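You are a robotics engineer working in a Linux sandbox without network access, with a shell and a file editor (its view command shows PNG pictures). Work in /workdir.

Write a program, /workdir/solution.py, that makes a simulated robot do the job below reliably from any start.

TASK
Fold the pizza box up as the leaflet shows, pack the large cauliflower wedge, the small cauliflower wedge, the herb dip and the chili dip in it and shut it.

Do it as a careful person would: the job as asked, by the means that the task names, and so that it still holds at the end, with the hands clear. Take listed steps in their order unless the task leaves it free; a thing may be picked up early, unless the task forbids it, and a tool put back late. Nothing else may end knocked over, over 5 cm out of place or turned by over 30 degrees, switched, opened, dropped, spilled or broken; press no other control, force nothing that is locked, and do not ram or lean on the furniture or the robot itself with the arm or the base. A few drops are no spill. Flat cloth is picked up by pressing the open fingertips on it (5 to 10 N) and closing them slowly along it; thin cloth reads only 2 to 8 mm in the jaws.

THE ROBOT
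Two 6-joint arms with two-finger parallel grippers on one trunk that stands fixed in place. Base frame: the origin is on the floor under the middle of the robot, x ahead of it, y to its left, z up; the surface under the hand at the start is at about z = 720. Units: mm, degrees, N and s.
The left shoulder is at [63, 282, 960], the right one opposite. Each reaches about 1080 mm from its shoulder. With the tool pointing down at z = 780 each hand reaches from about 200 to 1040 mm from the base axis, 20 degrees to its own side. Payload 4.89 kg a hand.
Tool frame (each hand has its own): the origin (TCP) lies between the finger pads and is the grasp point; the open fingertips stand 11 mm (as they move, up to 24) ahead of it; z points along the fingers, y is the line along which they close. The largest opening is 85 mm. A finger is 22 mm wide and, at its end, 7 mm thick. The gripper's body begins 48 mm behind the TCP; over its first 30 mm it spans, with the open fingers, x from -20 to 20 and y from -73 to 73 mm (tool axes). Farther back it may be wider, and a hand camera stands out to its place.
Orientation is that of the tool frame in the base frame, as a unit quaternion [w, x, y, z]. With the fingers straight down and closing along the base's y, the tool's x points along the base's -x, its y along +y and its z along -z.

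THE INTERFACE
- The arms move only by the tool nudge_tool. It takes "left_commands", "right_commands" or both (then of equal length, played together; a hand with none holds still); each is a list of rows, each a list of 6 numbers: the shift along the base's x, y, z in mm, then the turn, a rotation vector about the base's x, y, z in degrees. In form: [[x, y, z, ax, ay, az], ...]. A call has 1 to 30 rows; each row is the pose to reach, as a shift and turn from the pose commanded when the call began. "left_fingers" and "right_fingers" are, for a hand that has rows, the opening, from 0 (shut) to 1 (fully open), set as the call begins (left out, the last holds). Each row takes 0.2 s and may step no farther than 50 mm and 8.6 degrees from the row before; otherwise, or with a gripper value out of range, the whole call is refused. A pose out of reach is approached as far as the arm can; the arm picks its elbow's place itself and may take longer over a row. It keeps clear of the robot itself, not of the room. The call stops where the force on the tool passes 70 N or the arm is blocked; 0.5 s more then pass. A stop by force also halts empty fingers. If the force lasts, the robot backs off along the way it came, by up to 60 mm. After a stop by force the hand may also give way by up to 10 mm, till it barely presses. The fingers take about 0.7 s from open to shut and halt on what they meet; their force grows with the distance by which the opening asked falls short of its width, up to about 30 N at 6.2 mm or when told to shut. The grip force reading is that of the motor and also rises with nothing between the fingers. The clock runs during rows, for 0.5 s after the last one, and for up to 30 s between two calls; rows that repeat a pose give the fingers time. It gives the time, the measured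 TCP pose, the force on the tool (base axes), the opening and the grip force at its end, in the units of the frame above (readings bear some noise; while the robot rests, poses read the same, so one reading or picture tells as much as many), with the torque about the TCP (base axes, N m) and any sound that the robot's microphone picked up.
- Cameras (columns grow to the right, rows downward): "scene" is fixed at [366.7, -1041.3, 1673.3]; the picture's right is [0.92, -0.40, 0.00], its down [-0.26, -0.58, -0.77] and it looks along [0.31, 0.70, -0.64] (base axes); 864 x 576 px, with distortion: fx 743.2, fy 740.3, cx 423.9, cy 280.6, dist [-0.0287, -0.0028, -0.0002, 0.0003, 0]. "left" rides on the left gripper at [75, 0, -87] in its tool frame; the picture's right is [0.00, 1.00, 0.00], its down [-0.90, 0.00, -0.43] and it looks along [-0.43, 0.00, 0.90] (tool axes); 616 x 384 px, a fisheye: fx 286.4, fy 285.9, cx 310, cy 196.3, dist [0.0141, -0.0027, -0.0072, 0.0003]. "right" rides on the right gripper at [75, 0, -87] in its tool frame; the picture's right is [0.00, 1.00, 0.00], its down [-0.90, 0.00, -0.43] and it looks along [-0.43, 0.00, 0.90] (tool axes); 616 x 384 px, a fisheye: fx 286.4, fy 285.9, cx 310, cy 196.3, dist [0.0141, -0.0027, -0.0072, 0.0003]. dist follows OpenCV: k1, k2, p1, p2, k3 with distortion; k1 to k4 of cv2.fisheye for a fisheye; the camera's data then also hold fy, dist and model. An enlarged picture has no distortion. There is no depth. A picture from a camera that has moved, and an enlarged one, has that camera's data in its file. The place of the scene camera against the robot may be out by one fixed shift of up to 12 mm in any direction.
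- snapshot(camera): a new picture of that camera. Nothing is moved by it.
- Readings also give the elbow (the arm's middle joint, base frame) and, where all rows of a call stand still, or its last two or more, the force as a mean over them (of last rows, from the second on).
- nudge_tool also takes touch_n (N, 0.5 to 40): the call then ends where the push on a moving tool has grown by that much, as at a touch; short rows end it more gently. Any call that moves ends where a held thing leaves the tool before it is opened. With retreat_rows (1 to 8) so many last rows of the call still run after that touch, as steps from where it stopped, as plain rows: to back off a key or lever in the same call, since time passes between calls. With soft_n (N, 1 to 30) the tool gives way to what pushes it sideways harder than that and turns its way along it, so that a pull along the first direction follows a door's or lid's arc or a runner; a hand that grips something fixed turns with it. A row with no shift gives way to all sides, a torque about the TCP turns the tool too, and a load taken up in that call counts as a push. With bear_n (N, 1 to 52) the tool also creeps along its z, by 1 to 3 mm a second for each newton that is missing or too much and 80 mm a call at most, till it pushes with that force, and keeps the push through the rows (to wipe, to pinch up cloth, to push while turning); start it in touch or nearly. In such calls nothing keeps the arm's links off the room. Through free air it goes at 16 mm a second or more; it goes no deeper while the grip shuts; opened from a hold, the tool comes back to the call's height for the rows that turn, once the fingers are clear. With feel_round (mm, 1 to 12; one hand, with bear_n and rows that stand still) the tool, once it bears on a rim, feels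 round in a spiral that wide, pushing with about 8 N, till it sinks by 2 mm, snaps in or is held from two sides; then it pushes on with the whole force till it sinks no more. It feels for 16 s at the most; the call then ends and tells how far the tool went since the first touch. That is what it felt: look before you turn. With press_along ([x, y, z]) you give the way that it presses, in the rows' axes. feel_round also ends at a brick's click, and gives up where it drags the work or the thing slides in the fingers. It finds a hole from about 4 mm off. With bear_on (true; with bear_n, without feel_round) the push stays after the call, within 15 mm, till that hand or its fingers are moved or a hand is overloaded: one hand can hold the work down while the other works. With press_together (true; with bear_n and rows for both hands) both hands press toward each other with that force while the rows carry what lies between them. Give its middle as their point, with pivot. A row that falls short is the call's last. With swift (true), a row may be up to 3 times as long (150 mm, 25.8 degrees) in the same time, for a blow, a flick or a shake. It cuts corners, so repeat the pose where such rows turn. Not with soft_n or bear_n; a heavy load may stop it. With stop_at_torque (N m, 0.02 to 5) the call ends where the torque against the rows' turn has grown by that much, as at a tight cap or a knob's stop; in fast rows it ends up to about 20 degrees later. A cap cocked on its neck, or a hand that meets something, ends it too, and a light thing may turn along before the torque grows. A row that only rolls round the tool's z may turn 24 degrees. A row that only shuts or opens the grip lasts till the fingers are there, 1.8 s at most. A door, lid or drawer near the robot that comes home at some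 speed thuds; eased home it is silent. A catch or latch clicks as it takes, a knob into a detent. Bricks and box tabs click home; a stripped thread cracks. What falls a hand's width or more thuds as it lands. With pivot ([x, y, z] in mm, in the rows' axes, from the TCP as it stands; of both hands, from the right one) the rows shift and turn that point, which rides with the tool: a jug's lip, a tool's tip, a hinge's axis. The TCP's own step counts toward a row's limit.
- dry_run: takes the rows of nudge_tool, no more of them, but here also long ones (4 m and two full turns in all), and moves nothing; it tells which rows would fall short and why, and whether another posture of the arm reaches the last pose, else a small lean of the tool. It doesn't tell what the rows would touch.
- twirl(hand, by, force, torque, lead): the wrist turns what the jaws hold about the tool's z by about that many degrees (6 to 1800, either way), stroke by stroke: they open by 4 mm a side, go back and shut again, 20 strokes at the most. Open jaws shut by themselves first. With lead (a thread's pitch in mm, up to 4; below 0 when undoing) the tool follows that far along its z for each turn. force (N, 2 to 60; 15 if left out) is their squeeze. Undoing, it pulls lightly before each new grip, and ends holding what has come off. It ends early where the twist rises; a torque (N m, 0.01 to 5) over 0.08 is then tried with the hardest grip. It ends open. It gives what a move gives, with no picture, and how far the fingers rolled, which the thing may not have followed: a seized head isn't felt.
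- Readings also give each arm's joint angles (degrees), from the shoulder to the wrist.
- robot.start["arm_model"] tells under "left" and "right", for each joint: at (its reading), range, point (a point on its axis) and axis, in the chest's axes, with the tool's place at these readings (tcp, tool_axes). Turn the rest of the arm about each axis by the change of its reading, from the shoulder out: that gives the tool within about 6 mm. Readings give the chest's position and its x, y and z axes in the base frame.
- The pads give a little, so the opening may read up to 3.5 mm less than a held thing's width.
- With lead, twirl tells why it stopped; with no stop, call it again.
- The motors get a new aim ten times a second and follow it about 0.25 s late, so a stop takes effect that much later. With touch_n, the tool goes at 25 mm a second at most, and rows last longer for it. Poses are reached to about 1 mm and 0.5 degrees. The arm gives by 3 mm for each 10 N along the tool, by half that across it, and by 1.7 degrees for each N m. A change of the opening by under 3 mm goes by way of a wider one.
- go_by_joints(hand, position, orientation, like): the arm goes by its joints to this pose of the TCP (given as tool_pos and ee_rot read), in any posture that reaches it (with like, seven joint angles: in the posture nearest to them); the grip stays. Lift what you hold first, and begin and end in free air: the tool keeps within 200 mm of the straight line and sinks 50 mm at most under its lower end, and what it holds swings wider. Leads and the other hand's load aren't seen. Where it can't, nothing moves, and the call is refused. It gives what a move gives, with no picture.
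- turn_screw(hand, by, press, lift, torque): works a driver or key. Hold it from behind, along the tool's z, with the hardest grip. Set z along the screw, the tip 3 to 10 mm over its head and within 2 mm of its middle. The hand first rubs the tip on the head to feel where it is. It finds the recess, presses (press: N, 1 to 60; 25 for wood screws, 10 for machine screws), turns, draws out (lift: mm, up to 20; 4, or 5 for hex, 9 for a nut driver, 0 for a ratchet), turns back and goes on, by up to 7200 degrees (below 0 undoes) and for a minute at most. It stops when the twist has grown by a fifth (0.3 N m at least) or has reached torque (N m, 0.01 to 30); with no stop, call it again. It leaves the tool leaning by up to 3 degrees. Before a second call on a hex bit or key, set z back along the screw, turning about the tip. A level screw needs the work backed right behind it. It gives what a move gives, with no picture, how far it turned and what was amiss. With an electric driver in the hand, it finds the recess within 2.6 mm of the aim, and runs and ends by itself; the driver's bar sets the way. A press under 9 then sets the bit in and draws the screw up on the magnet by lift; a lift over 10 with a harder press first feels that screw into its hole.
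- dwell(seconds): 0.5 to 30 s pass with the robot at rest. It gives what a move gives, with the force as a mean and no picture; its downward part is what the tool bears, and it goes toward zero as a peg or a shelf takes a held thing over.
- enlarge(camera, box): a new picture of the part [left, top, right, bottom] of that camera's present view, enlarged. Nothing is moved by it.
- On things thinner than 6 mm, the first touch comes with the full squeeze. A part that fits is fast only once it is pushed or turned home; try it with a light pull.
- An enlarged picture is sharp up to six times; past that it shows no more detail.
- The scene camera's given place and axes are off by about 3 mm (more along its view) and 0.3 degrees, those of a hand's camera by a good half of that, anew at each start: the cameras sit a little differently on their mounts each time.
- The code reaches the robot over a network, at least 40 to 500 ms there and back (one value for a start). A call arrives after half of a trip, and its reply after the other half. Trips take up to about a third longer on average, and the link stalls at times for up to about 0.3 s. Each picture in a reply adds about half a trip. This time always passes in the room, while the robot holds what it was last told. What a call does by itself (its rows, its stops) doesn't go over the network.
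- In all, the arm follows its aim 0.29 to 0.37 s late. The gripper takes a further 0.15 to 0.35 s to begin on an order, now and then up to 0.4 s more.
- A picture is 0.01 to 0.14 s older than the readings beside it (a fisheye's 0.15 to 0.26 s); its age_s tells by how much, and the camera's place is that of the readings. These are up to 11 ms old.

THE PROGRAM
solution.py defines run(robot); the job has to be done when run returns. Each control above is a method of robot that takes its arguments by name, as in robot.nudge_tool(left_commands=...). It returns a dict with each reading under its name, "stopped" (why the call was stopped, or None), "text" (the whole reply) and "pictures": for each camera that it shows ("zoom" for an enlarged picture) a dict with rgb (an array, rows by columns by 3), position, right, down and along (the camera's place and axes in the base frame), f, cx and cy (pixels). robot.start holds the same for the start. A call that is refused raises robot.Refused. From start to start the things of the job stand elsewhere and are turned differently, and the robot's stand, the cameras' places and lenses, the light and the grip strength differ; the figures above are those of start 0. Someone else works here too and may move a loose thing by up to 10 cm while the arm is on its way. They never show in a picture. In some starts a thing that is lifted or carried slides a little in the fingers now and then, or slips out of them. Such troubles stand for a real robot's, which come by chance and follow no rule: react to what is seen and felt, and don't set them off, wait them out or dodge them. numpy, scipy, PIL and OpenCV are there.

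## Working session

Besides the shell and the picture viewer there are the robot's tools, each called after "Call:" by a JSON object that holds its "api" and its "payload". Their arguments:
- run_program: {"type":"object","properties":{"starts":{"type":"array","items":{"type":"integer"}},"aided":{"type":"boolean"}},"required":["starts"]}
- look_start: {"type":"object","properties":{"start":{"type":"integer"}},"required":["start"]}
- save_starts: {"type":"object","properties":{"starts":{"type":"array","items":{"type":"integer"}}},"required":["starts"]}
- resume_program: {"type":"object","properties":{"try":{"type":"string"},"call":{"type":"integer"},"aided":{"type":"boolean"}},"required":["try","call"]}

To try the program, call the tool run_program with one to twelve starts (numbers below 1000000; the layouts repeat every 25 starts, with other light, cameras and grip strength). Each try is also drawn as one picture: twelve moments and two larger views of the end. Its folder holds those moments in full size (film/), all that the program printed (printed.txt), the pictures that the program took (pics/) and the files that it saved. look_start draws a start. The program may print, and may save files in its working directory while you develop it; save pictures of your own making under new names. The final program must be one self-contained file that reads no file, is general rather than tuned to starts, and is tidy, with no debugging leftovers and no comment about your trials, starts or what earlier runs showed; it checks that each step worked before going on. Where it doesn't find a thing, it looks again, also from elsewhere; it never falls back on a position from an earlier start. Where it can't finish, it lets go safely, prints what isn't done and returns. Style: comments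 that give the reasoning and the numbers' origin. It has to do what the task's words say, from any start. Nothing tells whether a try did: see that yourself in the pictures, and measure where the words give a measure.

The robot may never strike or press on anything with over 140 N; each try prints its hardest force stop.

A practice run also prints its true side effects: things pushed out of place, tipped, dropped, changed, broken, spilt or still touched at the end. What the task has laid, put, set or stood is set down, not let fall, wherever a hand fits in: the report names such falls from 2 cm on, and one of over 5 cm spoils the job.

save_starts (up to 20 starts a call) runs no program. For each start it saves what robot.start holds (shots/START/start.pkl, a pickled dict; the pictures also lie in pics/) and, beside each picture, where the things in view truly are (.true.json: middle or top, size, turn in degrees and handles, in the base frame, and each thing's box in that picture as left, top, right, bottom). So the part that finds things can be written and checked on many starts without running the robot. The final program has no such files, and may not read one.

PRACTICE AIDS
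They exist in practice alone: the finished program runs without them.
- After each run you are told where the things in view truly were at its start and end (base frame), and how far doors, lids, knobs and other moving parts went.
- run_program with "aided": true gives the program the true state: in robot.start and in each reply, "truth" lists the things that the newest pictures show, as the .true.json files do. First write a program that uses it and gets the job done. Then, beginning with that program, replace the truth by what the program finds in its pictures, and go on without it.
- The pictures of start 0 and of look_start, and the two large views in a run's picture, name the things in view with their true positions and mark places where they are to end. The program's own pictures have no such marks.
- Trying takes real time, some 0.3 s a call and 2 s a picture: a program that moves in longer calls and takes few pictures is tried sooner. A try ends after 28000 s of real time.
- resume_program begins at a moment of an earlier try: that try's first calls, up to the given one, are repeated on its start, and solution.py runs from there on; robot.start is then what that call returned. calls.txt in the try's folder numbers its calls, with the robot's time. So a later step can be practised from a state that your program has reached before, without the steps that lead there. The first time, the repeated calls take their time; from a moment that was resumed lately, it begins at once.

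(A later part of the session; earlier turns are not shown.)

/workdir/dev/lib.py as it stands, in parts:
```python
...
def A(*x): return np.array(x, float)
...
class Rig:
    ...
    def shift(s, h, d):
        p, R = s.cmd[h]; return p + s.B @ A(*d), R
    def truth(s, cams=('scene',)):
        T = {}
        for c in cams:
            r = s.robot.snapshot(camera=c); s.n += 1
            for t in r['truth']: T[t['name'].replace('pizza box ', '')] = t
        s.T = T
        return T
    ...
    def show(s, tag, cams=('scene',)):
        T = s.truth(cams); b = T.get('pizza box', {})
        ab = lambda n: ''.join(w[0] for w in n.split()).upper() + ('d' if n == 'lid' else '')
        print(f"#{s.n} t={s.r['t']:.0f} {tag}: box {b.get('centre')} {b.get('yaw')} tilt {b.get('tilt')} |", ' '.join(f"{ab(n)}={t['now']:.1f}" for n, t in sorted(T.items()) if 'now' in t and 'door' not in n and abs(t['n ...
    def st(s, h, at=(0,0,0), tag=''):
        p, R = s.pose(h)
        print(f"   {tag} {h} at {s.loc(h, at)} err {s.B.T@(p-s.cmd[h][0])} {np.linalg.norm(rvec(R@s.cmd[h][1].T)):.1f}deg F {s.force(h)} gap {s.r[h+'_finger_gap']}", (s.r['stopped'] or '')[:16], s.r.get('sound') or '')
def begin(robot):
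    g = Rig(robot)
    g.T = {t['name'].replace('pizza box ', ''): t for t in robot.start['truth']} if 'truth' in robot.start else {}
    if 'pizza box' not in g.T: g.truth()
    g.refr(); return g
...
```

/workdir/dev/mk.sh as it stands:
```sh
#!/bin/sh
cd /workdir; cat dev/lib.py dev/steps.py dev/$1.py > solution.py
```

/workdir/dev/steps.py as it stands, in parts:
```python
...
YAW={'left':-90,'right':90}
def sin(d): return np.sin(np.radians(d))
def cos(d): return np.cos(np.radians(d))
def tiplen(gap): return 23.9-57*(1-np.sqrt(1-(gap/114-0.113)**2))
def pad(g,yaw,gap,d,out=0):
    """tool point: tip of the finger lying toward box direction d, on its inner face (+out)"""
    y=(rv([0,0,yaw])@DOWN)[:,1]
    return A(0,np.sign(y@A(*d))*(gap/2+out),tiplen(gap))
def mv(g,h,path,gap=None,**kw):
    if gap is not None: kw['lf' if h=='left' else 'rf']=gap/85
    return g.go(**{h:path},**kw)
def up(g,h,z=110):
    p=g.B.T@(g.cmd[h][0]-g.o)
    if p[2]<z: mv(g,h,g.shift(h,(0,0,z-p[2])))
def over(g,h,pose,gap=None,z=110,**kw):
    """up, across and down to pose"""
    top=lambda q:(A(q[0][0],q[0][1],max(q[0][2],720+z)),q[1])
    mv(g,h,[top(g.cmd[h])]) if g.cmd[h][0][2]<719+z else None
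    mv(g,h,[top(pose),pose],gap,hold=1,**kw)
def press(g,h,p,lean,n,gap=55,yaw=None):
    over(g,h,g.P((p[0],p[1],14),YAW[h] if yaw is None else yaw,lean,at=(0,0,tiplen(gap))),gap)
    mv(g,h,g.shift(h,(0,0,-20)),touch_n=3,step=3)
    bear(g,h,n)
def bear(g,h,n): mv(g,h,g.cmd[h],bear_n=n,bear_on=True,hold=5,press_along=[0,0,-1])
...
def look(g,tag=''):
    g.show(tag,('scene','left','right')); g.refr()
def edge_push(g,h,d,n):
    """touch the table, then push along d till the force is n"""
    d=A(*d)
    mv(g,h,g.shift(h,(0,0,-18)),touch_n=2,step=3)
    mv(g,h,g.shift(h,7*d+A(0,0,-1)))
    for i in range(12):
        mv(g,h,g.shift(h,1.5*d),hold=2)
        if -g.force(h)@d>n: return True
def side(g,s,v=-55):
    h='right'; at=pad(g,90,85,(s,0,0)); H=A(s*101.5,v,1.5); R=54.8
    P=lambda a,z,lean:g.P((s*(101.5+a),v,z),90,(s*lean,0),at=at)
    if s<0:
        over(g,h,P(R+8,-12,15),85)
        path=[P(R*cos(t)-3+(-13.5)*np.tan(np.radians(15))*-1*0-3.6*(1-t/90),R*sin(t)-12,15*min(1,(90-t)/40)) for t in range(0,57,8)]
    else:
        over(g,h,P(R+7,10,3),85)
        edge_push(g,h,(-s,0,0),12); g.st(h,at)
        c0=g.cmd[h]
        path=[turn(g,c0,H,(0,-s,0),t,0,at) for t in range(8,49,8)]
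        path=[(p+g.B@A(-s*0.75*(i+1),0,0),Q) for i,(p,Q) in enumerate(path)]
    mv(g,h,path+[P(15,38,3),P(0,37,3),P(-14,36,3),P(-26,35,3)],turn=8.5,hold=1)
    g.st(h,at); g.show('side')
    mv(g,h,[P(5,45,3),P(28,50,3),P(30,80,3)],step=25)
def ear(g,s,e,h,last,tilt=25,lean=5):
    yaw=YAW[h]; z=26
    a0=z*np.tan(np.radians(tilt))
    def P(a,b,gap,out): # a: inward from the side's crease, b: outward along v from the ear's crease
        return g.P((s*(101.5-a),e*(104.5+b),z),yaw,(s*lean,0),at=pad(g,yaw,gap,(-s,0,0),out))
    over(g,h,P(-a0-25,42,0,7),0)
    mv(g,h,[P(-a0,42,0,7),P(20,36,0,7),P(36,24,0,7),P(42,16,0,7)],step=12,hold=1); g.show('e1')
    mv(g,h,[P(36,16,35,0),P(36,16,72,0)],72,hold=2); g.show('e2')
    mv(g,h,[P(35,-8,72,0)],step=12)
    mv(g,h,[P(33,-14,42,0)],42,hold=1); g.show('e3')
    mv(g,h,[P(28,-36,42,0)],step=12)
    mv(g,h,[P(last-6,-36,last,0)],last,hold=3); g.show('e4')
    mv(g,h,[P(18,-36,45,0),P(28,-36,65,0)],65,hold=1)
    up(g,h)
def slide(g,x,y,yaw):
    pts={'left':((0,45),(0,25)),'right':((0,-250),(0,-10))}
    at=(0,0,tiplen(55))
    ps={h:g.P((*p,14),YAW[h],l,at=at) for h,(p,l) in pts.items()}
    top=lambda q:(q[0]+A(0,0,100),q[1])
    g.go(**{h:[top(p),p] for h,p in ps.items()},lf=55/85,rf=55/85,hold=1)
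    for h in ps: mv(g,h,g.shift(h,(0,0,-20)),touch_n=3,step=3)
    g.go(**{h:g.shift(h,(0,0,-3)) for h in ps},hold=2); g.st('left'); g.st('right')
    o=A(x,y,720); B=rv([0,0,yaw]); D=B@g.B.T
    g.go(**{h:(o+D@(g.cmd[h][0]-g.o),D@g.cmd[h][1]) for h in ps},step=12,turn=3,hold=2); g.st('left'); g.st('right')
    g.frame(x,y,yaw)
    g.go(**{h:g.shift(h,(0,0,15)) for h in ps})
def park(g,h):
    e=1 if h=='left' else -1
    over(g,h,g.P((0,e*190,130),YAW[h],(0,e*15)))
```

Call:
{"api": "resume_program", "payload": {"try": "016_start4", "call": 20, "aided": true}}

```text
start 4: the program ran to its end; ended at 107 s after 37 calls; force stops 0; side effects: pizza box is still touched; picture: runs/017_start4/film.png
truly, at the start (base frame, mm): pizza box middle [739.0, -22.0, 721.0], turned -175.0 degrees; large cauliflower wedge middle [879.0, 301.0, 734.0], turned 70.0 degrees; pizza box inside top [739.0, -24.0, 723.0], turned -175.0 degrees; small cauliflower wedge middle [797.0, 332.0, 734.0], turned -110.0 degrees; herb dip middle [955.0, 231.0, 734.0], turned 70.0 degrees; chili dip middle [983.0, 309.0, 734.0], turned 70.0 degrees; door lever middle [489.0, 672.0, 1021.0], turned to -0.0 degrees (shut 0.0, open 40.0); pizza box right back ear middle [622.0, -166.0, 721.0], turned to 0.0 degrees (shut 90.0, open 0.0); pizza box right side middle [610.0, -34.0, 721.0], turned to 0.0 degrees (shut 90.0, open 0.0); pizza box right lid wing middle [645.0, -299.0, 721.0], turned to 0.0 degrees (shut 90.0, open 0.0); pizza box back wall middle [751.0, -156.0, 721.0], turned to -0.0 degrees (shut 90.0, open 0.0); pizza box inner wall middle [721.0, 172.0, 721.0], turned to 0.0 degrees (shut 90.0, open 0.0); pizza box right front ear middle [598.0, 98.0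, 721.0], turned to -0.0 degrees (shut 90.0, open 0.0); pizza box lid middle [763.0, -285.0, 721.0], turned to 0.0 degrees (shut 90.0, open 0.0); pizza box wall top middle [724.0, 142.0, 721.0], turned to -0.0 degrees (shut 90.0, open 0.0); pizza box front wall middle [726.0, 111.0, 721.0], turned to -0.0 degrees (shut 90.0, open 0.0)
truly, at the end (base frame, mm): pizza box middle [730.0, -54.0, 721.0], turned -176.0 degrees; large cauliflower wedge middle [879.0, 301.0, 734.0], turned 70.0 degrees; pizza box inside top [730.0, -56.0, 723.0], turned -176.0 degrees; small cauliflower wedge middle [797.0, 332.0, 734.0], turned -110.0 degrees; herb dip middle [955.0, 231.0, 734.0], turned 70.0 degrees; chili dip middle [983.0, 309.0, 734.0], turned 70.0 degrees; pizza box right side middle [626.0, -61.0, 749.0], turned to 83.9 degrees (shut 90.0, open 0.0); pizza box front wall middle [721.0, 80.0, 722.0], turned to 0.2 degrees (shut 90.0, open 0.0); pizza box right back ear middle [631.0, -193.0, 748.0], turned to -7.4 degrees (shut 90.0, open 0.0); pizza box wall top middle [719.0, 111.0, 722.0], turned to -0.0 degrees (shut 90.0, open 0.0); pizza box right front ear middle [613.0, 71.0, 748.0], turned to -7.4 degrees (shut 90.0, open 0.0); pizza box back wall middle [739.0, -188.0, 721.0], turned to 0.1 degrees (shut 90.0, open 0.0); pizza box left side middle [859.0, -46.0, 722.0], turned to 0.2 degrees (shut 90.0, open 0.0); pizza box inner wall middle [717.0, 141.0, 722.0], turned to -0.0 degrees (shut 90.0, open 0.0); pizza box left front ear middle [850.0, 87.0, 722.0], turned to 0.1 degrees (shut 90.0, open 0.0); pizza box right lid wing middle [629.0, -328.0, 722.0], turned to 0.1 degrees (shut 90.0, open 0.0)
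truly, parts that move: door lever turns from 0 (shut) to 40 (open) degrees: -0 at the start, -0 to -0 on the way, -0 at the end; pizza box right back ear turns from 90 (shut) to 0 (open) degrees: 0 at the start, -22.4 to 0 on the way, -7.4 at the end; pizza box right side turns from 90 (shut) to 0 (open) degrees: 0 at the start, 0 to 145.1 on the way, 83.9 at the end; pizza box right lid wing turns from 90 (shut) to 0 (open) degrees: 0 at the start, 0 to 0.1 on the way, 0.1 at the end; pizza box back wall turns from 90 (shut) to 0 (open) degrees: -0 at the start, -0 to 0.1 on the way, 0.1 at the end; pizza box inner wall turns from 90 (shut) to 0 (open) degrees: 0 at the start, 0 to 0 on the way, -0 at the end; pizza box right front ear turns from 90 (shut) to 0 (open) degrees: -0 at the start, -22.4 to -0 on the way, -7.4 at the end; pizza box lid turns from 90 (shut) to 0 (open) degrees: 0 at the start, 0 to 0 on the way, -0 at the end
#1 t=31 start: box [725.0, -55.0, 721.0] -177.0 tilt 0 | RS=122.7
#2 t=31 held: box [726.0, -55.0, 721.0] -177.0 tilt 0 | RS=122.4
#4 t=64 free: box [726.0, -55.0, 721.0] -177.0 tilt 0 | RS=72.6
#10 t=73 pushed: box [726.0, -55.0, 721.0] -177.0 tilt 0 | RS=127.4
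#12 t=75 free: box [726.0, -55.0, 721.0] -177.0 tilt 0 | RS=74.5
#18 t=85 pushed: box [726.0, -55.0, 721.0] -177.0 tilt 0 | RS=127.7
#20 t=86 free: box [726.0, -55.0, 721.0] -177.0 tilt 0 | RS=75.3
    right at [-69.7 -53.5  31.1] err [0.8 1.4 0.2] 0.2deg F [-6.   0.1  0.9] gap 85.5  
#22 t=89 pushed: box [726.0, -55.0, 721.0] -177.0 tilt 0 | RBE=-2.0 RFE=-2.0 RS=135.5
#24 t=91 free: box [726.0, -55.0, 721.0] -177.0 tilt 0 | RBE=-1.2 RFE=-1.2 RS=77.6
    right at [-67.5 -53.8  28.9] err [-0.9  1.2  1.7] 0.2deg F [-9.7 -1.1  4.6] gap 85.6  
#26 t=93 pushed: box [726.0, -55.0, 721.0] -177.0 tilt 0 | RBE=-10.2 RFE=-10.2 RS=139.9
#28 t=96 free: box [726.0, -55.0, 721.0] -177.0 tilt 0 | RBE=-0.6 RFE=-0.5 RS=79.9
    right at [-63.9 -54.9  28.1] err [-0.4  0.1  3.9] 0.2deg F [-8.1  0.6  5. ] gap 85.7  
#30 t=98 pushed: box [728.0, -55.0, 721.0] -177.0 tilt 0 | RBE=-15.6 RFE=-15.7 RS=142.1
#32 t=102 free: box [728.0, -55.0, 721.0] -177.0 tilt 0 | RBE=-1.7 RFE=-1.7 RS=82.2
    right at [-63.2 -53.8  24.5] err [-1.5  1.3  2.9] 0.8deg F [-13.3  -0.3  10.8] gap 85.6  
#34 t=104 pushed: box [730.0, -54.0, 721.0] -176.0 tilt 0 | RBE=-22.4 RFE=-22.4 RS=145.1
#36 t=107 free: box [730.0, -54.0, 721.0] -176.0 tilt 0 | RBE=-7.4 RFE=-7.4 RS=83.9
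done
```

```bash
cd /workdir
cat > dev/e2.py <<'E'
def run(robot):
    g = begin(robot); g.show('start')
    h='right'; s=-1; v=-55; at=pad(g,90,85,(s,0,0))
    P=lambda a,z,lean:g.P((s*(101.5+a),v,z),90,(s*lean,0),at=at)
    mv(g,h,[P(-26,35,3),P(-32,30,3)],hold=1)
    for d in (0.5,3,6,10,20,30,30):
        robot.dwell(seconds=d); a=g.truth()['right side']['now']
        mv(g,h,[P(-26,35,3),P(5,45,3),P(30,44,3)],step=25); print(d,a,g.truth()['right side']['now'],g.r['t'])
        mv(g,h,[P(15,38,3),P(0,37,3),P(-14,36,3),P(-26,35,3),P(-32,30,3)],hold=1)
    mv(g,h,[P(-26,35,3),P(5,45,3),P(30,44,3)],step=25)
    robot.dwell(seconds=30); g.show('free')
    print('done')
E
dev/mk.sh e2
```

```text
(no output)
```

Call:
{"api": "resume_program", "payload": {"try": "016_start4", "call": 20, "aided": true}}

```text
start 4: the program ran to its end; ended at 202 s after 40 calls; force stops 0; side effects: pizza box is still touched; picture: runs/018_start4/film.png
truly, at the start (base frame, mm): pizza box middle [739.0, -22.0, 721.0], turned -175.0 degrees; large cauliflower wedge middle [879.0, 301.0, 734.0], turned 70.0 degrees; pizza box inside top [739.0, -24.0, 723.0], turned -175.0 degrees; small cauliflower wedge middle [797.0, 332.0, 734.0], turned -110.0 degrees; herb dip middle [955.0, 231.0, 734.0], turned 70.0 degrees; chili dip middle [983.0, 309.0, 734.0], turned 70.0 degrees; door lever middle [489.0, 672.0, 1021.0], turned to -0.0 degrees (shut 0.0, open 40.0); pizza box right back ear middle [622.0, -166.0, 721.0], turned to 0.0 degrees (shut 90.0, open 0.0); pizza box right side middle [610.0, -34.0, 721.0], turned to 0.0 degrees (shut 90.0, open 0.0); pizza box right lid wing middle [645.0, -299.0, 721.0], turned to 0.0 degrees (shut 90.0,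 open 0.0); pizza box back wall middle [751.0, -156.0, 721.0], turned to -0.0 degrees (shut 90.0, open 0.0); pizza box inner wall middle [721.0, 172.0, 721.0], turned to 0.0 degrees (shut 90.0, open 0.0); pizza box right front ear middle [598.0, 98.0, 721.0], turned to -0.0 degrees (shut 90.0, open 0.0); pizza box lid middle [763.0, -285.0, 721.0], turned to 0.0 degrees (shut 90.0, open 0.0); pizza box wall top middle [724.0, 142.0, 721.0], turned to -0.0 degrees (shut 90.0, open 0.0); pizza box front wall middle [726.0, 111.0, 721.0], turned to -0.0 degrees (shut 90.0, open 0.0)
truly, at the end (base frame, mm): pizza box middle [728.0, -55.0, 721.0], turned -177.0 degrees; large cauliflower wedge middle [879.0, 301.0, 734.0], turned 70.0 degrees; pizza box inside top [728.0, -56.0, 723.0], turned -177.0 degrees; herb dip middle [955.0, 231.0, 734.0], turned 70.0 degrees; chili dip middle [983.0, 309.0, 734.0], turned 70.0 degrees; pizza box right side middle [622.0, -61.0, 749.0], turned to 81.6 degrees (shut 90.0, open 0.0); pizza box front wall middle [720.0, 79.0, 722.0], turned to 0.1 degrees (shut 90.0, open 0.0); pizza box right back ear middle [629.0, -193.0, 749.0], turned to -1.2 degrees (shut 90.0, open 0.0); pizza box wall top middle [719.0, 110.0, 722.0], turned to -0.0 degrees (shut 90.0, open 0.0); pizza box right front ear middle [615.0, 72.0, 749.0], turned to -1.2 degrees (shut 90.0, open 0.0); pizza box back wall middle [735.0, -189.0, 721.0], turned to 0.0 degrees (shut 90.0, open 0.0); pizza box left side middle [857.0, -48.0, 722.0], turned to 0.1 degrees (shut 90.0, open 0.0); pizza box inner wall middle [717.0, 140.0, 722.0], turned to -0.0 degrees (shut 90.0, open 0.0); pizza box left front ear middle [849.0, 85.0, 722.0], turned to 0.0 degrees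 (shut 90.0, open 0.0); pizza box right lid wing middle [624.0, -328.0, 722.0], turned to 0.1 degrees (shut 90.0, open 0.0); pizza box left back ear middle [864.0, -180.0, 722.0], turned to 0.1 degrees (shut 90.0, open 0.0)
truly, parts that move: door lever turns from 0 (shut) to 40 (open) degrees: -0 at the start, -0 to -0 on the way, -0 at the end; pizza box right back ear turns from 90 (shut) to 0 (open) degrees: 0 at the start, -5.4 to 0 on the way, -1.2 at the end; pizza box right side turns from 90 (shut) to 0 (open) degrees: 0 at the start, 0 to 137.3 on the way, 81.6 at the end; pizza box right lid wing turns from 90 (shut) to 0 (open) degrees: 0 at the start, 0 to 0.1 on the way, 0.1 at the end; pizza box back wall turns from 90 (shut) to 0 (open) degrees: -0 at the start, -0 to -0 on the way, 0 at the end; pizza box inner wall turns from 90 (shut) to 0 (open) degrees: 0 at the start, 0 to 0 on the way, -0 at the end; pizza box right front ear turns from 90 (shut) to 0 (open) degrees: -0 at the start, -5.4 to -0 on the way, -1.2 at the end; pizza box lid turns from 90 (shut) to 0 (open) degrees: 0 at the start, 0 to 0 on the way, -0 at the end
#1 t=31 start: box [725.0, -55.0, 721.0] -177.0 tilt 0 | RS=122.7
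0.5 137.0 75.1 36.4
3 136.9 80.3 44.6
6 137.3 81.6 55.8
10 136.3 81.6 70.9
20 135.9 81.6 96.1
30 135.6 81.6 131.2
30 135.1 81.6 166.4
#32 t=171 free: box [728.0, -55.0, 721.0] -177.0 tilt 0 | RBE=-1.2 RFE=-1.2 RS=81.6
done
```

```bash
cd /workdir
python3 - <<'E'
s=open('dev/steps.py').read()
a=s.index('def ear('); b=s.index('def slide(')
new='''def ear(g,s,e,h,last=148,r=38,z=14):
    def P(a,b,lean): return g.P((s*(101.5-a+z*0.16),e*(103.3+b),z),YAW[h],(-s*lean,0),at=(0,0,23.5))
    def C(t):
        k=np.clip((t-90)/20,-1,1)
        return P(r*sin(t)-1.5*cos(t)+7*k,r*cos(t)+1.5*sin(t)+11*min(1,t/30),np.clip((t-60)/5,0,10))
    over(g,h,P(-32,r,0),0)
    mv(g,h,[C(t) for t in (0,30,55,75,90,105,120,135,last)],step=15)
    g.robot.dwell(seconds=6); g.show('e')
    mv(g,h,[C(120),C(95),P(r+8,26,5)],step=20)
    up(g,h)
'''
s=s[:a]+new+s[b:]
s=s.replace("""P(-26,35,3)],turn=8.5,hold=1)
    g.st(h,at); g.show('side')
    mv(g,h,[P(5,45,3),P(28,50,3),P(30,80,3)],step=25)""","""P(-26,35,3),P(-32,30,3)],turn=8.5,hold=1)
    g.robot.dwell(seconds=6); g.show('side')
    mv(g,h,[P(-26,35,3),P(5,45,3),P(22,50,3),P(24,80,3)],step=25)""")
s=s.replace("""    e=1 if h=='left' else -1
""","""    e=1 if h=='left' else -1
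    mv(g,h,g.shift(h,(0,0,15))); mv(g,h,g.shift(h,(0,0,15)))
""")
open('dev/steps.py','w').write(s)
E
cat > dev/e2.py <<'E'
def run(robot):
    g = begin(robot); look(g)
    bear(g,'left',40)
    side(g,-1)
    side(g,1); look(g,'far')
    ear(g,-1,-1,'right')
    ear(g,1,-1,'right'); look(g,'ear')
    park(g,'left'); press(g,'right',(0,-40),(0,-25),40); look(g)
    ear(g,-1,1,'left')
    ear(g,1,1,'left'); look(g,'ear')
    print('done')
E
dev/mk.sh e2
```

```text
(no output)
```

Call:
{"api": "resume_program", "payload": {"try": "016_start4", "call": 16, "aided": true}}

```text
start 4: the program ran to its end; ended at 148 s after 65 calls; force stops 0; side effects: pizza box is still touched; picture: runs/019_start4/film.png
truly, at the start (base frame, mm): pizza box middle [739.0, -22.0, 721.0], turned -175.0 degrees; large cauliflower wedge middle [879.0, 301.0, 734.0], turned 70.0 degrees; pizza box inside top [739.0, -24.0, 723.0], turned -175.0 degrees; small cauliflower wedge middle [797.0, 332.0, 734.0], turned -110.0 degrees; herb dip middle [955.0, 231.0, 734.0], turned 70.0 degrees; chili dip middle [983.0, 309.0, 734.0], turned 70.0 degrees; door lever middle [489.0, 672.0, 1021.0], turned to -0.0 degrees (shut 0.0, open 40.0); pizza box right back ear middle [622.0, -166.0, 721.0], turned to 0.0 degrees (shut 90.0, open 0.0); pizza box right side middle [610.0, -34.0, 721.0], turned to 0.0 degrees (shut 90.0, open 0.0); pizza box right lid wing middle [645.0, -299.0, 721.0], turned to 0.0 degrees (shut 90.0, open 0.0); pizza box back wall middle [751.0, -156.0, 721.0], turned to -0.0 degrees (shut 90.0, open 0.0); pizza box inner wall middle [721.0, 172.0, 721.0], turned to 0.0 degrees (shut 90.0, open 0.0); pizza box right front ear middle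 [598.0, 98.0, 721.0], turned to -0.0 degrees (shut 90.0, open 0.0); pizza box lid middle [763.0, -285.0, 721.0], turned to 0.0 degrees (shut 90.0, open 0.0); pizza box wall top middle [724.0, 142.0, 721.0], turned to -0.0 degrees (shut 90.0, open 0.0); pizza box front wall middle [726.0, 111.0, 721.0], turned to -0.0 degrees (shut 90.0, open 0.0)
truly, at the end (base frame, mm): pizza box middle [739.0, -25.0, 721.0], turned -178.0 degrees; large cauliflower wedge middle [879.0, 301.0, 734.0], turned 70.0 degrees; pizza box inside top [739.0, -27.0, 723.0], turned -178.0 degrees; small cauliflower wedge middle [797.0, 332.0, 734.0], turned -110.0 degrees; herb dip middle [955.0, 231.0, 734.0], turned 70.0 degrees; chili dip middle [983.0, 309.0, 734.0], turned 70.0 degrees; pizza box left front ear middle [812.0, 86.0, 754.0], turned to 80.6 degrees (shut 90.0, open 0.0); pizza box back wall middle [744.0, -159.0, 722.0], turned to 0.2 degrees (shut 90.0, open 0.0); pizza box left side middle [845.0, -21.0, 749.0], turned to 79.6 degrees (shut 90.0, open 0.0); pizza box right side middle [630.0, -30.0, 748.0], turned to 75.3 degrees (shut 90.0, open 0.0); pizza box right back ear middle [656.0, -153.0, 753.0], turned to 45.6 degrees (shut 90.0, open 0.0); pizza box front wall middle [733.0, 109.0, 721.0], turned to -0.0 degrees (shut 90.0, open 0.0); pizza box wall top middle [732.0, 140.0, 722.0], turned to 0.4 degrees (shut 90.0, open 0.0); pizza box inner wall middle [731.0, 170.0, 722.0], turned to -0.0 degrees (shut 90.0, open 0.0); pizza box left back ear middle [851.0, -153.0, 748.0], turned to -1.1 degrees (shut 90.0, open 0.0); pizza box right front ear middle [654.0, 76.0, 756.0], turned to 87.8 degrees (shut 90.0, open 0.0)
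truly, parts that move: door lever turns from 0 (shut) to 40 (open) degrees: -0 at the start, -0 to -0 on the way, -0 at the end; pizza box right back ear turns from 90 (shut) to 0 (open) degrees: 0 at the start, -0.3 to 80.3 on the way, 45.6 at the end; pizza box right side turns from 90 (shut) to 0 (open) degrees: 0 at the start, 0 to 134.3 on the way, 75.3 at the end; pizza box right lid wing turns from 90 (shut) to 0 (open) degrees: 0 at the start, 0 to 0.1 on the way, 0.1 at the end; pizza box back wall turns from 90 (shut) to 0 (open) degrees: -0 at the start, -0 to 0.2 on the way, 0.2 at the end; pizza box inner wall turns from 90 (shut) to 0 (open) degrees: 0 at the start, 0 to 0 on the way, -0 at the end; pizza box right front ear turns from 90 (shut) to 0 (open) degrees: -0 at the start, -0.3 to 148.5 on the way, 87.8 at the end; pizza box lid turns from 90 (shut) to 0 (open) degrees: 0 at the start, -0.1 to 0 on the way, -0.1 at the end
#3 t=21 : box [723.0, -55.0, 721.0] -178.0 tilt 0 | 
#8 t=34 side: box [725.0, -55.0, 721.0] -177.0 tilt 0 | RS=134.3
    right at [157.4 -56.9  -0.1] err [ 3.8 -1.8  0.7] 0.6deg F [14.7 -2.5  0.2] gap 85.5  
#18 t=57 side: box [724.0, -55.0, 721.0] -178.0 tilt 0 | LBE=-3.2 LFE=-3.2 LS=136.1 RS=78.8
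#22 t=66 far: box [724.0, -55.0, 721.0] -178.0 tilt 0 | LBE=-1.1 LFE=-1.1 LS=79.8 RS=78.8
#26 t=75 e: box [735.0, -21.0, 721.0] -177.0 tilt 0 | LBE=-1.1 LFE=-1.1 LS=79.7 RBE=80.3 RS=92.0
#31 t=91 e: box [735.0, -21.0, 721.0] -177.0 tilt 0 | LBE=-1.1 LFE=-1.1 LS=79.7 RBE=45.7 RS=78.9
#36 t=101 ear: box [735.0, -21.0, 721.0] -177.0 tilt 0 | LBE=-1.1 LFE=-1.1 LS=79.6 RBE=45.7 RS=78.9
STOP stopped in row 2 (left hand): the held thing left the tool; the commanded pose is now the measured one
#46 t=114 : box [735.0, -23.0, 721.0] -177.0 tilt 0 | LBE=-1.1 LFE=-1.1 LS=79.6 RBE=45.7 RS=78.9
#49 t=122 e: box [739.0, -25.0, 721.0] -178.0 tilt 0 | LBE=-1.1 LFE=-1.1 LS=79.6 RBE=45.6 RFE=148.4 RS=75.2
#54 t=138 e: box [739.0, -25.0, 721.0] -178.0 tilt 0 | LBE=-1.1 LFE=137.2 LS=79.7 RBE=45.6 RFE=87.8 RS=75.3
#59 t=147 ear: box [739.0, -25.0, 721.0] -178.0 tilt 0 | LBE=-1.1 LFE=80.6 LS=79.6 RBE=45.6 RFE=87.8 RS=75.3
done
```

View /workdir/runs/019_start4/film.png

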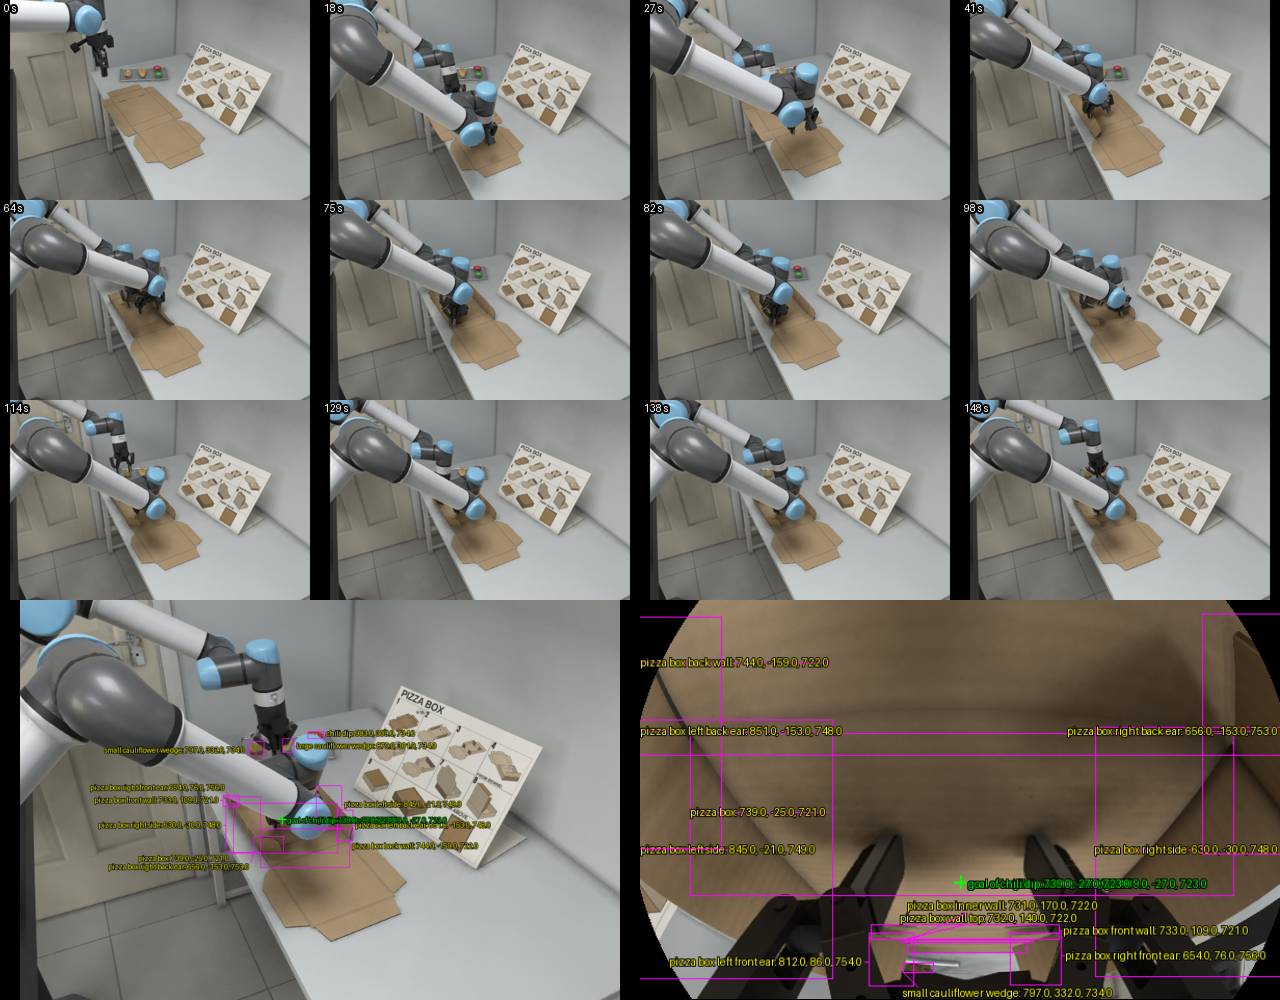

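```bash
cd /workdir; sed -n 14,50p runs/019_start4/calls.txt | tr '\n' ';'; ls runs/019_start4/pics | grep png | tr '\n' ' '
```

```text
14 20.8 s snapshot;15 21.1 s snapshot;16 21.3 s snapshot;17 21.6 s snapshot;18 21.9 s snapshot;19 22.2 s snapshot;20 24.4 s nudge_tool;21 27.4 s nudge_tool;22 30.2 s nudge_tool;23 34.1 s nudge_tool;24 40.8 s dwell;25 41.2 s snapshot;26 43.3 s nudge_tool;27 44.3 s nudge_tool;28 46.8 s nudge_tool;29 48.6 s nudge_tool;30 49.6 s nudge_tool;31 51.1 s nudge_tool;32 52.5 s nudge_tool;33 54.0 s nudge_tool;34 57.2 s nudge_tool;35 63.9 s dwell;36 64.1 s snapshot;37 66.2 s nudge_tool;38 66.5 s snapshot;39 66.8 s snapshot;40 67.1 s snapshot;41 68.2 s nudge_tool;42 70.8 s nudge_tool;43 74.7 s nudge_tool;44 81.3 s dwell;45 81.5 s snapshot;46 83.0 s nudge_tool;47 84.3 s nudge_tool;48 87.6 s nudge_tool;49 90.9 s nudge_tool;50 97.6 s dwell;020_right.png 021_scene.png 022_left.png 023_right.png 032_scene.png 046_scene.png 048_scene.png 049_left.png 050_right.png 057_scene.png 065_scene.png 068_scene.png 069_left.png 070_right.png 080_scene.png 081_left.png 082_right.png 088_scene.png 095_scene.png 098_scene.png 099_left.png 100_right.png 
```

```bash
cd /workdir; python3 - <<'E'
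s=open('dev/steps.py').read()
a=s.index('def ear('); b=s.index('def slide(')
new='''def ear(g,s,e,h,last=148,r=38,z=12):
    def C(t,off=1.5):
        d=A(-s*sin(t),e*cos(t)); n=A(s*cos(t),e*sin(t))
        p=A(s*(101.5+z*0.17),e*103.3)+r*d+off*n
        return g.P((*p,z),YAW[h]-s*e*(t-90),(13+5*cos(t))*n,at=(-11,0,23.5))
    over(g,h,C(0,14),0)
    ok=mv(g,h,[C(t) for t in np.linspace(0,last,11)],touch_n=10); g.st(h)
    if ok: g.robot.dwell(seconds=6)
    g.show('e')
    mv(g,h,[C(t) for t in np.linspace(last,88,4)[1:]])
    up(g,h)
'''
s=s[:a]+new+s[b:]
open('dev/steps.py','w').write(s)
E
cat > dev/e2.py <<'E'
def run(robot):
    g = begin(robot); look(g)
    bear(g,'left',40)
    ear(g,-1,-1,'right')
    ear(g,1,-1,'right'); look(g,'ear')
    park(g,'left'); press(g,'right',(0,-40),(0,-25),40); look(g)
    ear(g,-1,1,'left')
    ear(g,1,1,'left'); look(g,'ear')
    print('done')
E
dev/mk.sh e2; python3 - <<'E'
import numpy as np
from scipy.spatial.transform import Rotation as R
for h,Y in (('l',-90),('r',90)):
  e=1 if h=='l' else -1
  for s in (-1,1):
    for t in (0,90,148):
      for sg in (1,):
        yaw=Y-s*e*(t-90)
        x=R.from_euler('z',yaw,degrees=True).apply([-1,0,0])
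        print(h,s,t,yaw,x.round(2),np.round([s*np.cos(np.radians(t)),e*np.sin(np.radians(t))],2))
E
```

```text
l -1 0 -180 [1. 0. 0.] [-1.  0.]
l -1 90 -90 [-0.  1.  0.] [-0.  1.]
l -1 148 -32 [-0.85  0.53  0.  ] [0.85 0.53]
l 1 0 0 [-1.  0.  0.] [1. 0.]
l 1 90 -90 [-0.  1.  0.] [0. 1.]
l 1 148 -148 [0.85 0.53 0.  ] [-0.85  0.53]
r -1 0 180 [ 1. -0.  0.] [-1. -0.]
r -1 90 90 [-0. -1.  0.] [-0. -1.]
r -1 148 32 [-0.85 -0.53  0.  ] [ 0.85 -0.53]
r 1 0 0 [-1.  0.  0.] [ 1. -0.]
r 1 90 90 [-0. -1.  0.] [ 0. -1.]
r 1 148 148 [ 0.85 -0.53  0.  ] [-0.85 -0.53]
```

```bash
cd /workdir; sed -i 's/YAW\[h\]-s\*e\*(t-90)/YAW[h]+s*e*(t-90)/' dev/steps.py; dev/mk.sh e2
```

```text
(no output)
```

Call:
{"api": "resume_program", "payload": {"try": "019_start4", "call": 37, "aided": true}}

```text
start 4: the program ran to its end; ended at 160 s after 44 calls; force stops 1, the hardest at 70 N; side effects: pizza box is still touched; picture: runs/020_start4/film.png
truly, at the start (base frame, mm): pizza box middle [739.0, -22.0, 721.0], turned -175.0 degrees; large cauliflower wedge middle [879.0, 301.0, 734.0], turned 70.0 degrees; pizza box inside top [739.0, -24.0, 723.0], turned -175.0 degrees; small cauliflower wedge middle [797.0, 332.0, 734.0], turned -110.0 degrees; herb dip middle [955.0, 231.0, 734.0], turned 70.0 degrees; chili dip middle [983.0, 309.0, 734.0], turned 70.0 degrees; door lever middle [489.0, 672.0, 1021.0], turned to -0.0 degrees (shut 0.0, open 40.0); pizza box right back ear middle [622.0, -166.0, 721.0], turned to 0.0 degrees (shut 90.0, open 0.0); pizza box right side middle [610.0, -34.0, 721.0], turned to 0.0 degrees (shut 90.0, open 0.0); pizza box right lid wing middle [645.0, -299.0, 721.0], turned to 0.0 degrees (shut 90.0, open 0.0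); pizza box back wall middle [751.0, -156.0, 721.0], turned to -0.0 degrees (shut 90.0, open 0.0); pizza box inner wall middle [721.0, 172.0, 721.0], turned to 0.0 degrees (shut 90.0, open 0.0); pizza box right front ear middle [598.0, 98.0, 721.0], turned to -0.0 degrees (shut 90.0, open 0.0); pizza box lid middle [763.0, -285.0, 721.0], turned to 0.0 degrees (shut 90.0, open 0.0); pizza box wall top middle [724.0, 142.0, 721.0], turned to -0.0 degrees (shut 90.0, open 0.0); pizza box front wall middle [726.0, 111.0, 721.0], turned to -0.0 degrees (shut 90.0, open 0.0)
truly, at the end (base frame, mm): pizza box middle [760.0, -81.0, 721.0], turned 175.0 degrees; large cauliflower wedge middle [879.0, 301.0, 734.0], turned 70.0 degrees; pizza box inside top [760.0, -83.0, 723.0], turned 175.0 degrees; small cauliflower wedge middle [797.0, 332.0, 734.0], turned -110.0 degrees; herb dip middle [955.0, 231.0, 734.0], turned 70.0 degrees; chili dip middle [983.0, 309.0, 734.0], turned 70.0 degrees; pizza box right side middle [654.0, -71.0, 749.0], turned to 79.0 degrees (shut 90.0, open 0.0); pizza box right back ear middle [673.0, -178.0, 754.0], turned to 87.5 degrees (shut 90.0, open 0.0); pizza box back wall middle [748.0, -215.0, 721.0], turned to 0.0 degrees (shut 90.0, open 0.0); pizza box left back ear middle [834.0, -195.0, 757.0], turned to 84.4 degrees (shut 90.0, open 0.0); pizza box left side middle [871.0, -92.0, 747.0], turned to 69.5 degrees (shut 90.0, open 0.0); pizza box front wall middle [773.0, 52.0, 722.0], turned to 0.1 degrees (shut 90.0, open 0.0); pizza box right front ear middle [671.0, 60.0, 749.0], turned to 10.1 degrees (shut 90.0, open 0.0); pizza box wall top middle [776.0, 83.0, 722.0], turned to -0.0 degrees (shut 90.0, open 0.0); pizza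 box inner wall middle [779.0, 113.0, 722.0], turned to -0.0 degrees (shut 90.0, open 0.0); pizza box left front ear middle [884.0, 40.0, 747.0], turned to -1.0 degrees (shut 90.0, open 0.0)
truly, parts that move: door lever turns from 0 (shut) to 40 (open) degrees: -0 at the start, -0 to -0 on the way, -0 at the end; pizza box right back ear turns from 90 (shut) to 0 (open) degrees: 0 at the start, -0.3 to 148.6 on the way, 87.5 at the end; pizza box right side turns from 90 (shut) to 0 (open) degrees: 0 at the start, 0 to 134.3 on the way, 79 at the end; pizza box right lid wing turns from 90 (shut) to 0 (open) degrees: 0 at the start, 0 to 0.1 on the way, 0.1 at the end; pizza box back wall turns from 90 (shut) to 0 (open) degrees: -0 at the start, -0 to 0.1 on the way, 0 at the end; pizza box inner wall turns from 90 (shut) to 0 (open) degrees: 0 at the start, 0 to 0 on the way, -0 at the end; pizza box right front ear turns from 90 (shut) to 0 (open) degrees: -0 at the start, -1 to 12.9 on the way, 10.1 at the end; pizza box lid turns from 90 (shut) to 0 (open) degrees: 0 at the start, -0.1 to 0 on the way, -0.1 at the end
#3 t=66 : box [724.0, -55.0, 721.0] -178.0 tilt 0 | LBE=-1.1 LFE=-1.1 LS=79.8 RS=78.8
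    right at [-69.3 -78.8  33.5] err [ 0.6  0.7 -0.1] 0.4deg F [ 0.6 -0.4 -0.5] gap 0.0  
#8 t=80 e: box [724.0, -55.0, 721.0] -178.0 tilt 0 | LBE=-1.1 LFE=-1.1 LS=79.8 RBE=148.6 RS=69.4
    right at [ 69.1 -79.7  33.6] err [-0.8 -0.1  0. ] 0.2deg F [ 0.4 -0.4  0.7] gap 0.0  
#13 t=101 e: box [724.0, -55.0, 721.0] -178.0 tilt 0 | LBE=144.0 LFE=-1.1 LS=69.5 RBE=87.6 RS=69.4
#18 t=112 ear: box [724.0, -55.0, 721.0] -178.0 tilt 0 | LBE=84.7 LFE=-1.1 LS=69.5 RBE=87.6 RS=69.4
STOP stopped in row 1 (left hand): the held thing left the tool; the commanded pose is now the measured one
#28 t=126 : box [724.0, -55.0, 721.0] -178.0 tilt 0 | LBE=84.7 LFE=-1.1 LS=69.5 RBE=87.6 RS=69.4
STOP stopped in row 15 (left hand): the force on the tool passed its limit at 70 N (the readings are from after the stop); the commanded pose is now the measured one
    left at [-133.5  140.8   66.3] err [0. 0. 0.] 0.0deg F [0.  0.4 0.3] gap 0.0 stopped in row 1 
#31 t=132 e: box [735.0, -59.0, 721.0] -180.0 tilt 0 | LBE=84.6 LFE=-1.1 LS=69.5 RBE=87.5 RFE=-0.9 RS=63.2
    left at [ 55.5  79.1 112.7] err [-14.4  -0.4  79.1] 5.6deg F [-0.1 -0.2  0.2] gap 0.0  
#36 t=148 e: box [760.0, -81.0, 721.0] 175.0 tilt 0 | LBE=84.4 LFE=-1.1 LS=69.5 RBE=87.5 RFE=10.1 RS=79.0
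#41 t=159 ear: box [760.0, -81.0, 721.0] 175.0 tilt 0 | LBE=84.4 LFE=-1.1 LS=69.5 RBE=87.5 RFE=10.1 RS=79.0
done
```

```bash
cd /workdir
python3 - <<'E'
s=open('dev/steps.py').read()
s=s.replace("(13+5*cos(t))*n","(7.5-1.5*cos(t))*n").replace("over(g,h,C(0,14),0)","over(g,h,C(0,30),0)")
s=s.replace("""    mv(g,h,[C(t) for t in np.linspace(last,88,4)[1:]])
    up(g,h)
""","""    mv(g,h,[C(t) for t in np.linspace(last,88,4)[1:]])
    N=lambda u,z:g.P((s*u,e*70,z),YAW[h],at=pad(g,YAW[h],0,(-s,0,0),7))
    mv(g,h,[g.shift(h,(0,0,70)),N(130,80),N(130,43),N(104,43),N(104,43),N(122,45),N(124,85)],step=30)
""")
s+='''
def front_lift(g,n=6):
    h='left'; at=pad(g,0,85,(0,1,0))
    P=lambda v,z:g.P((0,v,z),0,(0,3),at=at)
    over(g,h,P(228.5,10),85)
    edge_push(g,h,(0,-1,0),n); g.st(h,at)
    c=g.B.T@(g.cmd[h][0]+g.cmd[h][1]@at-g.o); dv=c[1]-221.5
    def E(t,f,r=57): return A(106.5+58*cos(t)+r*cos(t+f),58*sin(t)+r*sin(t+f))
    path=[P(*(E(t,f)+A(dv-k,-b))) for t,f,k,b in ((2,3,0.5,1),(4,7,1.2,2),(8,13,2,4),(15,30,2,8),(22,55,1,10))]
    mv(g,h,path); g.st(h,at); g.show('lift')
    mv(g,h,[P(*E(t,f,46)) for t,f in ((25,80),(22,105),(15,130))],step=15)
    g.robot.dwell(seconds=6); g.st(h,at); g.show('pre')
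    mv(g,h,[P(*E(20,105,46)),P(160,72),P(180,75),P(182,110)],step=20); g.show('free')
def jaws(g,O,gap,lean):
    m=A(*O)+gap/2*A(-cos(lean),sin(lean))
    return g.P((0,*m),0,(0,lean),at=(0,0,tiplen(gap)))
def front_roll(g):
    h='left'
    W=lambda t,r:(106.5+r*cos(t)+2.5*sin(t),1.5+r*sin(t)-2.5*cos(t))
    over(g,h,jaws(g,(180,10),85,45),85,z=130)
    mv(g,h,[jaws(g,(152,11),85,45),jaws(g,W(30,42),85,45),jaws(g,W(45,41),70,45)],step=15); g.st(h); g.show('45')
    mv(g,h,[jaws(g,W(t,40-t/30),70,45-t/30) for t in (45,45,45,60,70,80,90)],70,step=10); g.st(h); g.show('90')
    for z,gap,lean in ((35,57,33),(30,50,21),(22,42,11),(16,31,5),(13,20,0),(13,12,0),(13,7,0)):
        mv(g,h,jaws(g,(109 if gap>10 else 107,z),gap,lean),turn=5,step=8)
        mv(g,h,g.cmd[h],gap,hold=3); g.st(h); g.show(gap)
    mv(g,h,g.cmd[h],45,hold=3); up(g,h)
'''
open('dev/steps.py','w').write(s)
E
cat > dev/e2.py <<'E'
def run(robot):
    g = begin(robot); look(g)
    bear(g,'left',40)
    ear(g,-1,-1,'right')
    ear(g,1,-1,'right'); look(g,'ear')
    park(g,'left'); press(g,'right',(0,-40),(0,-25),40); look(g)
    ear(g,-1,1,'left')
    ear(g,1,1,'left'); look(g,'ear')
    front_lift(g)
    print('done')
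E
dev/mk.sh e2
```

```text
(no output)
```

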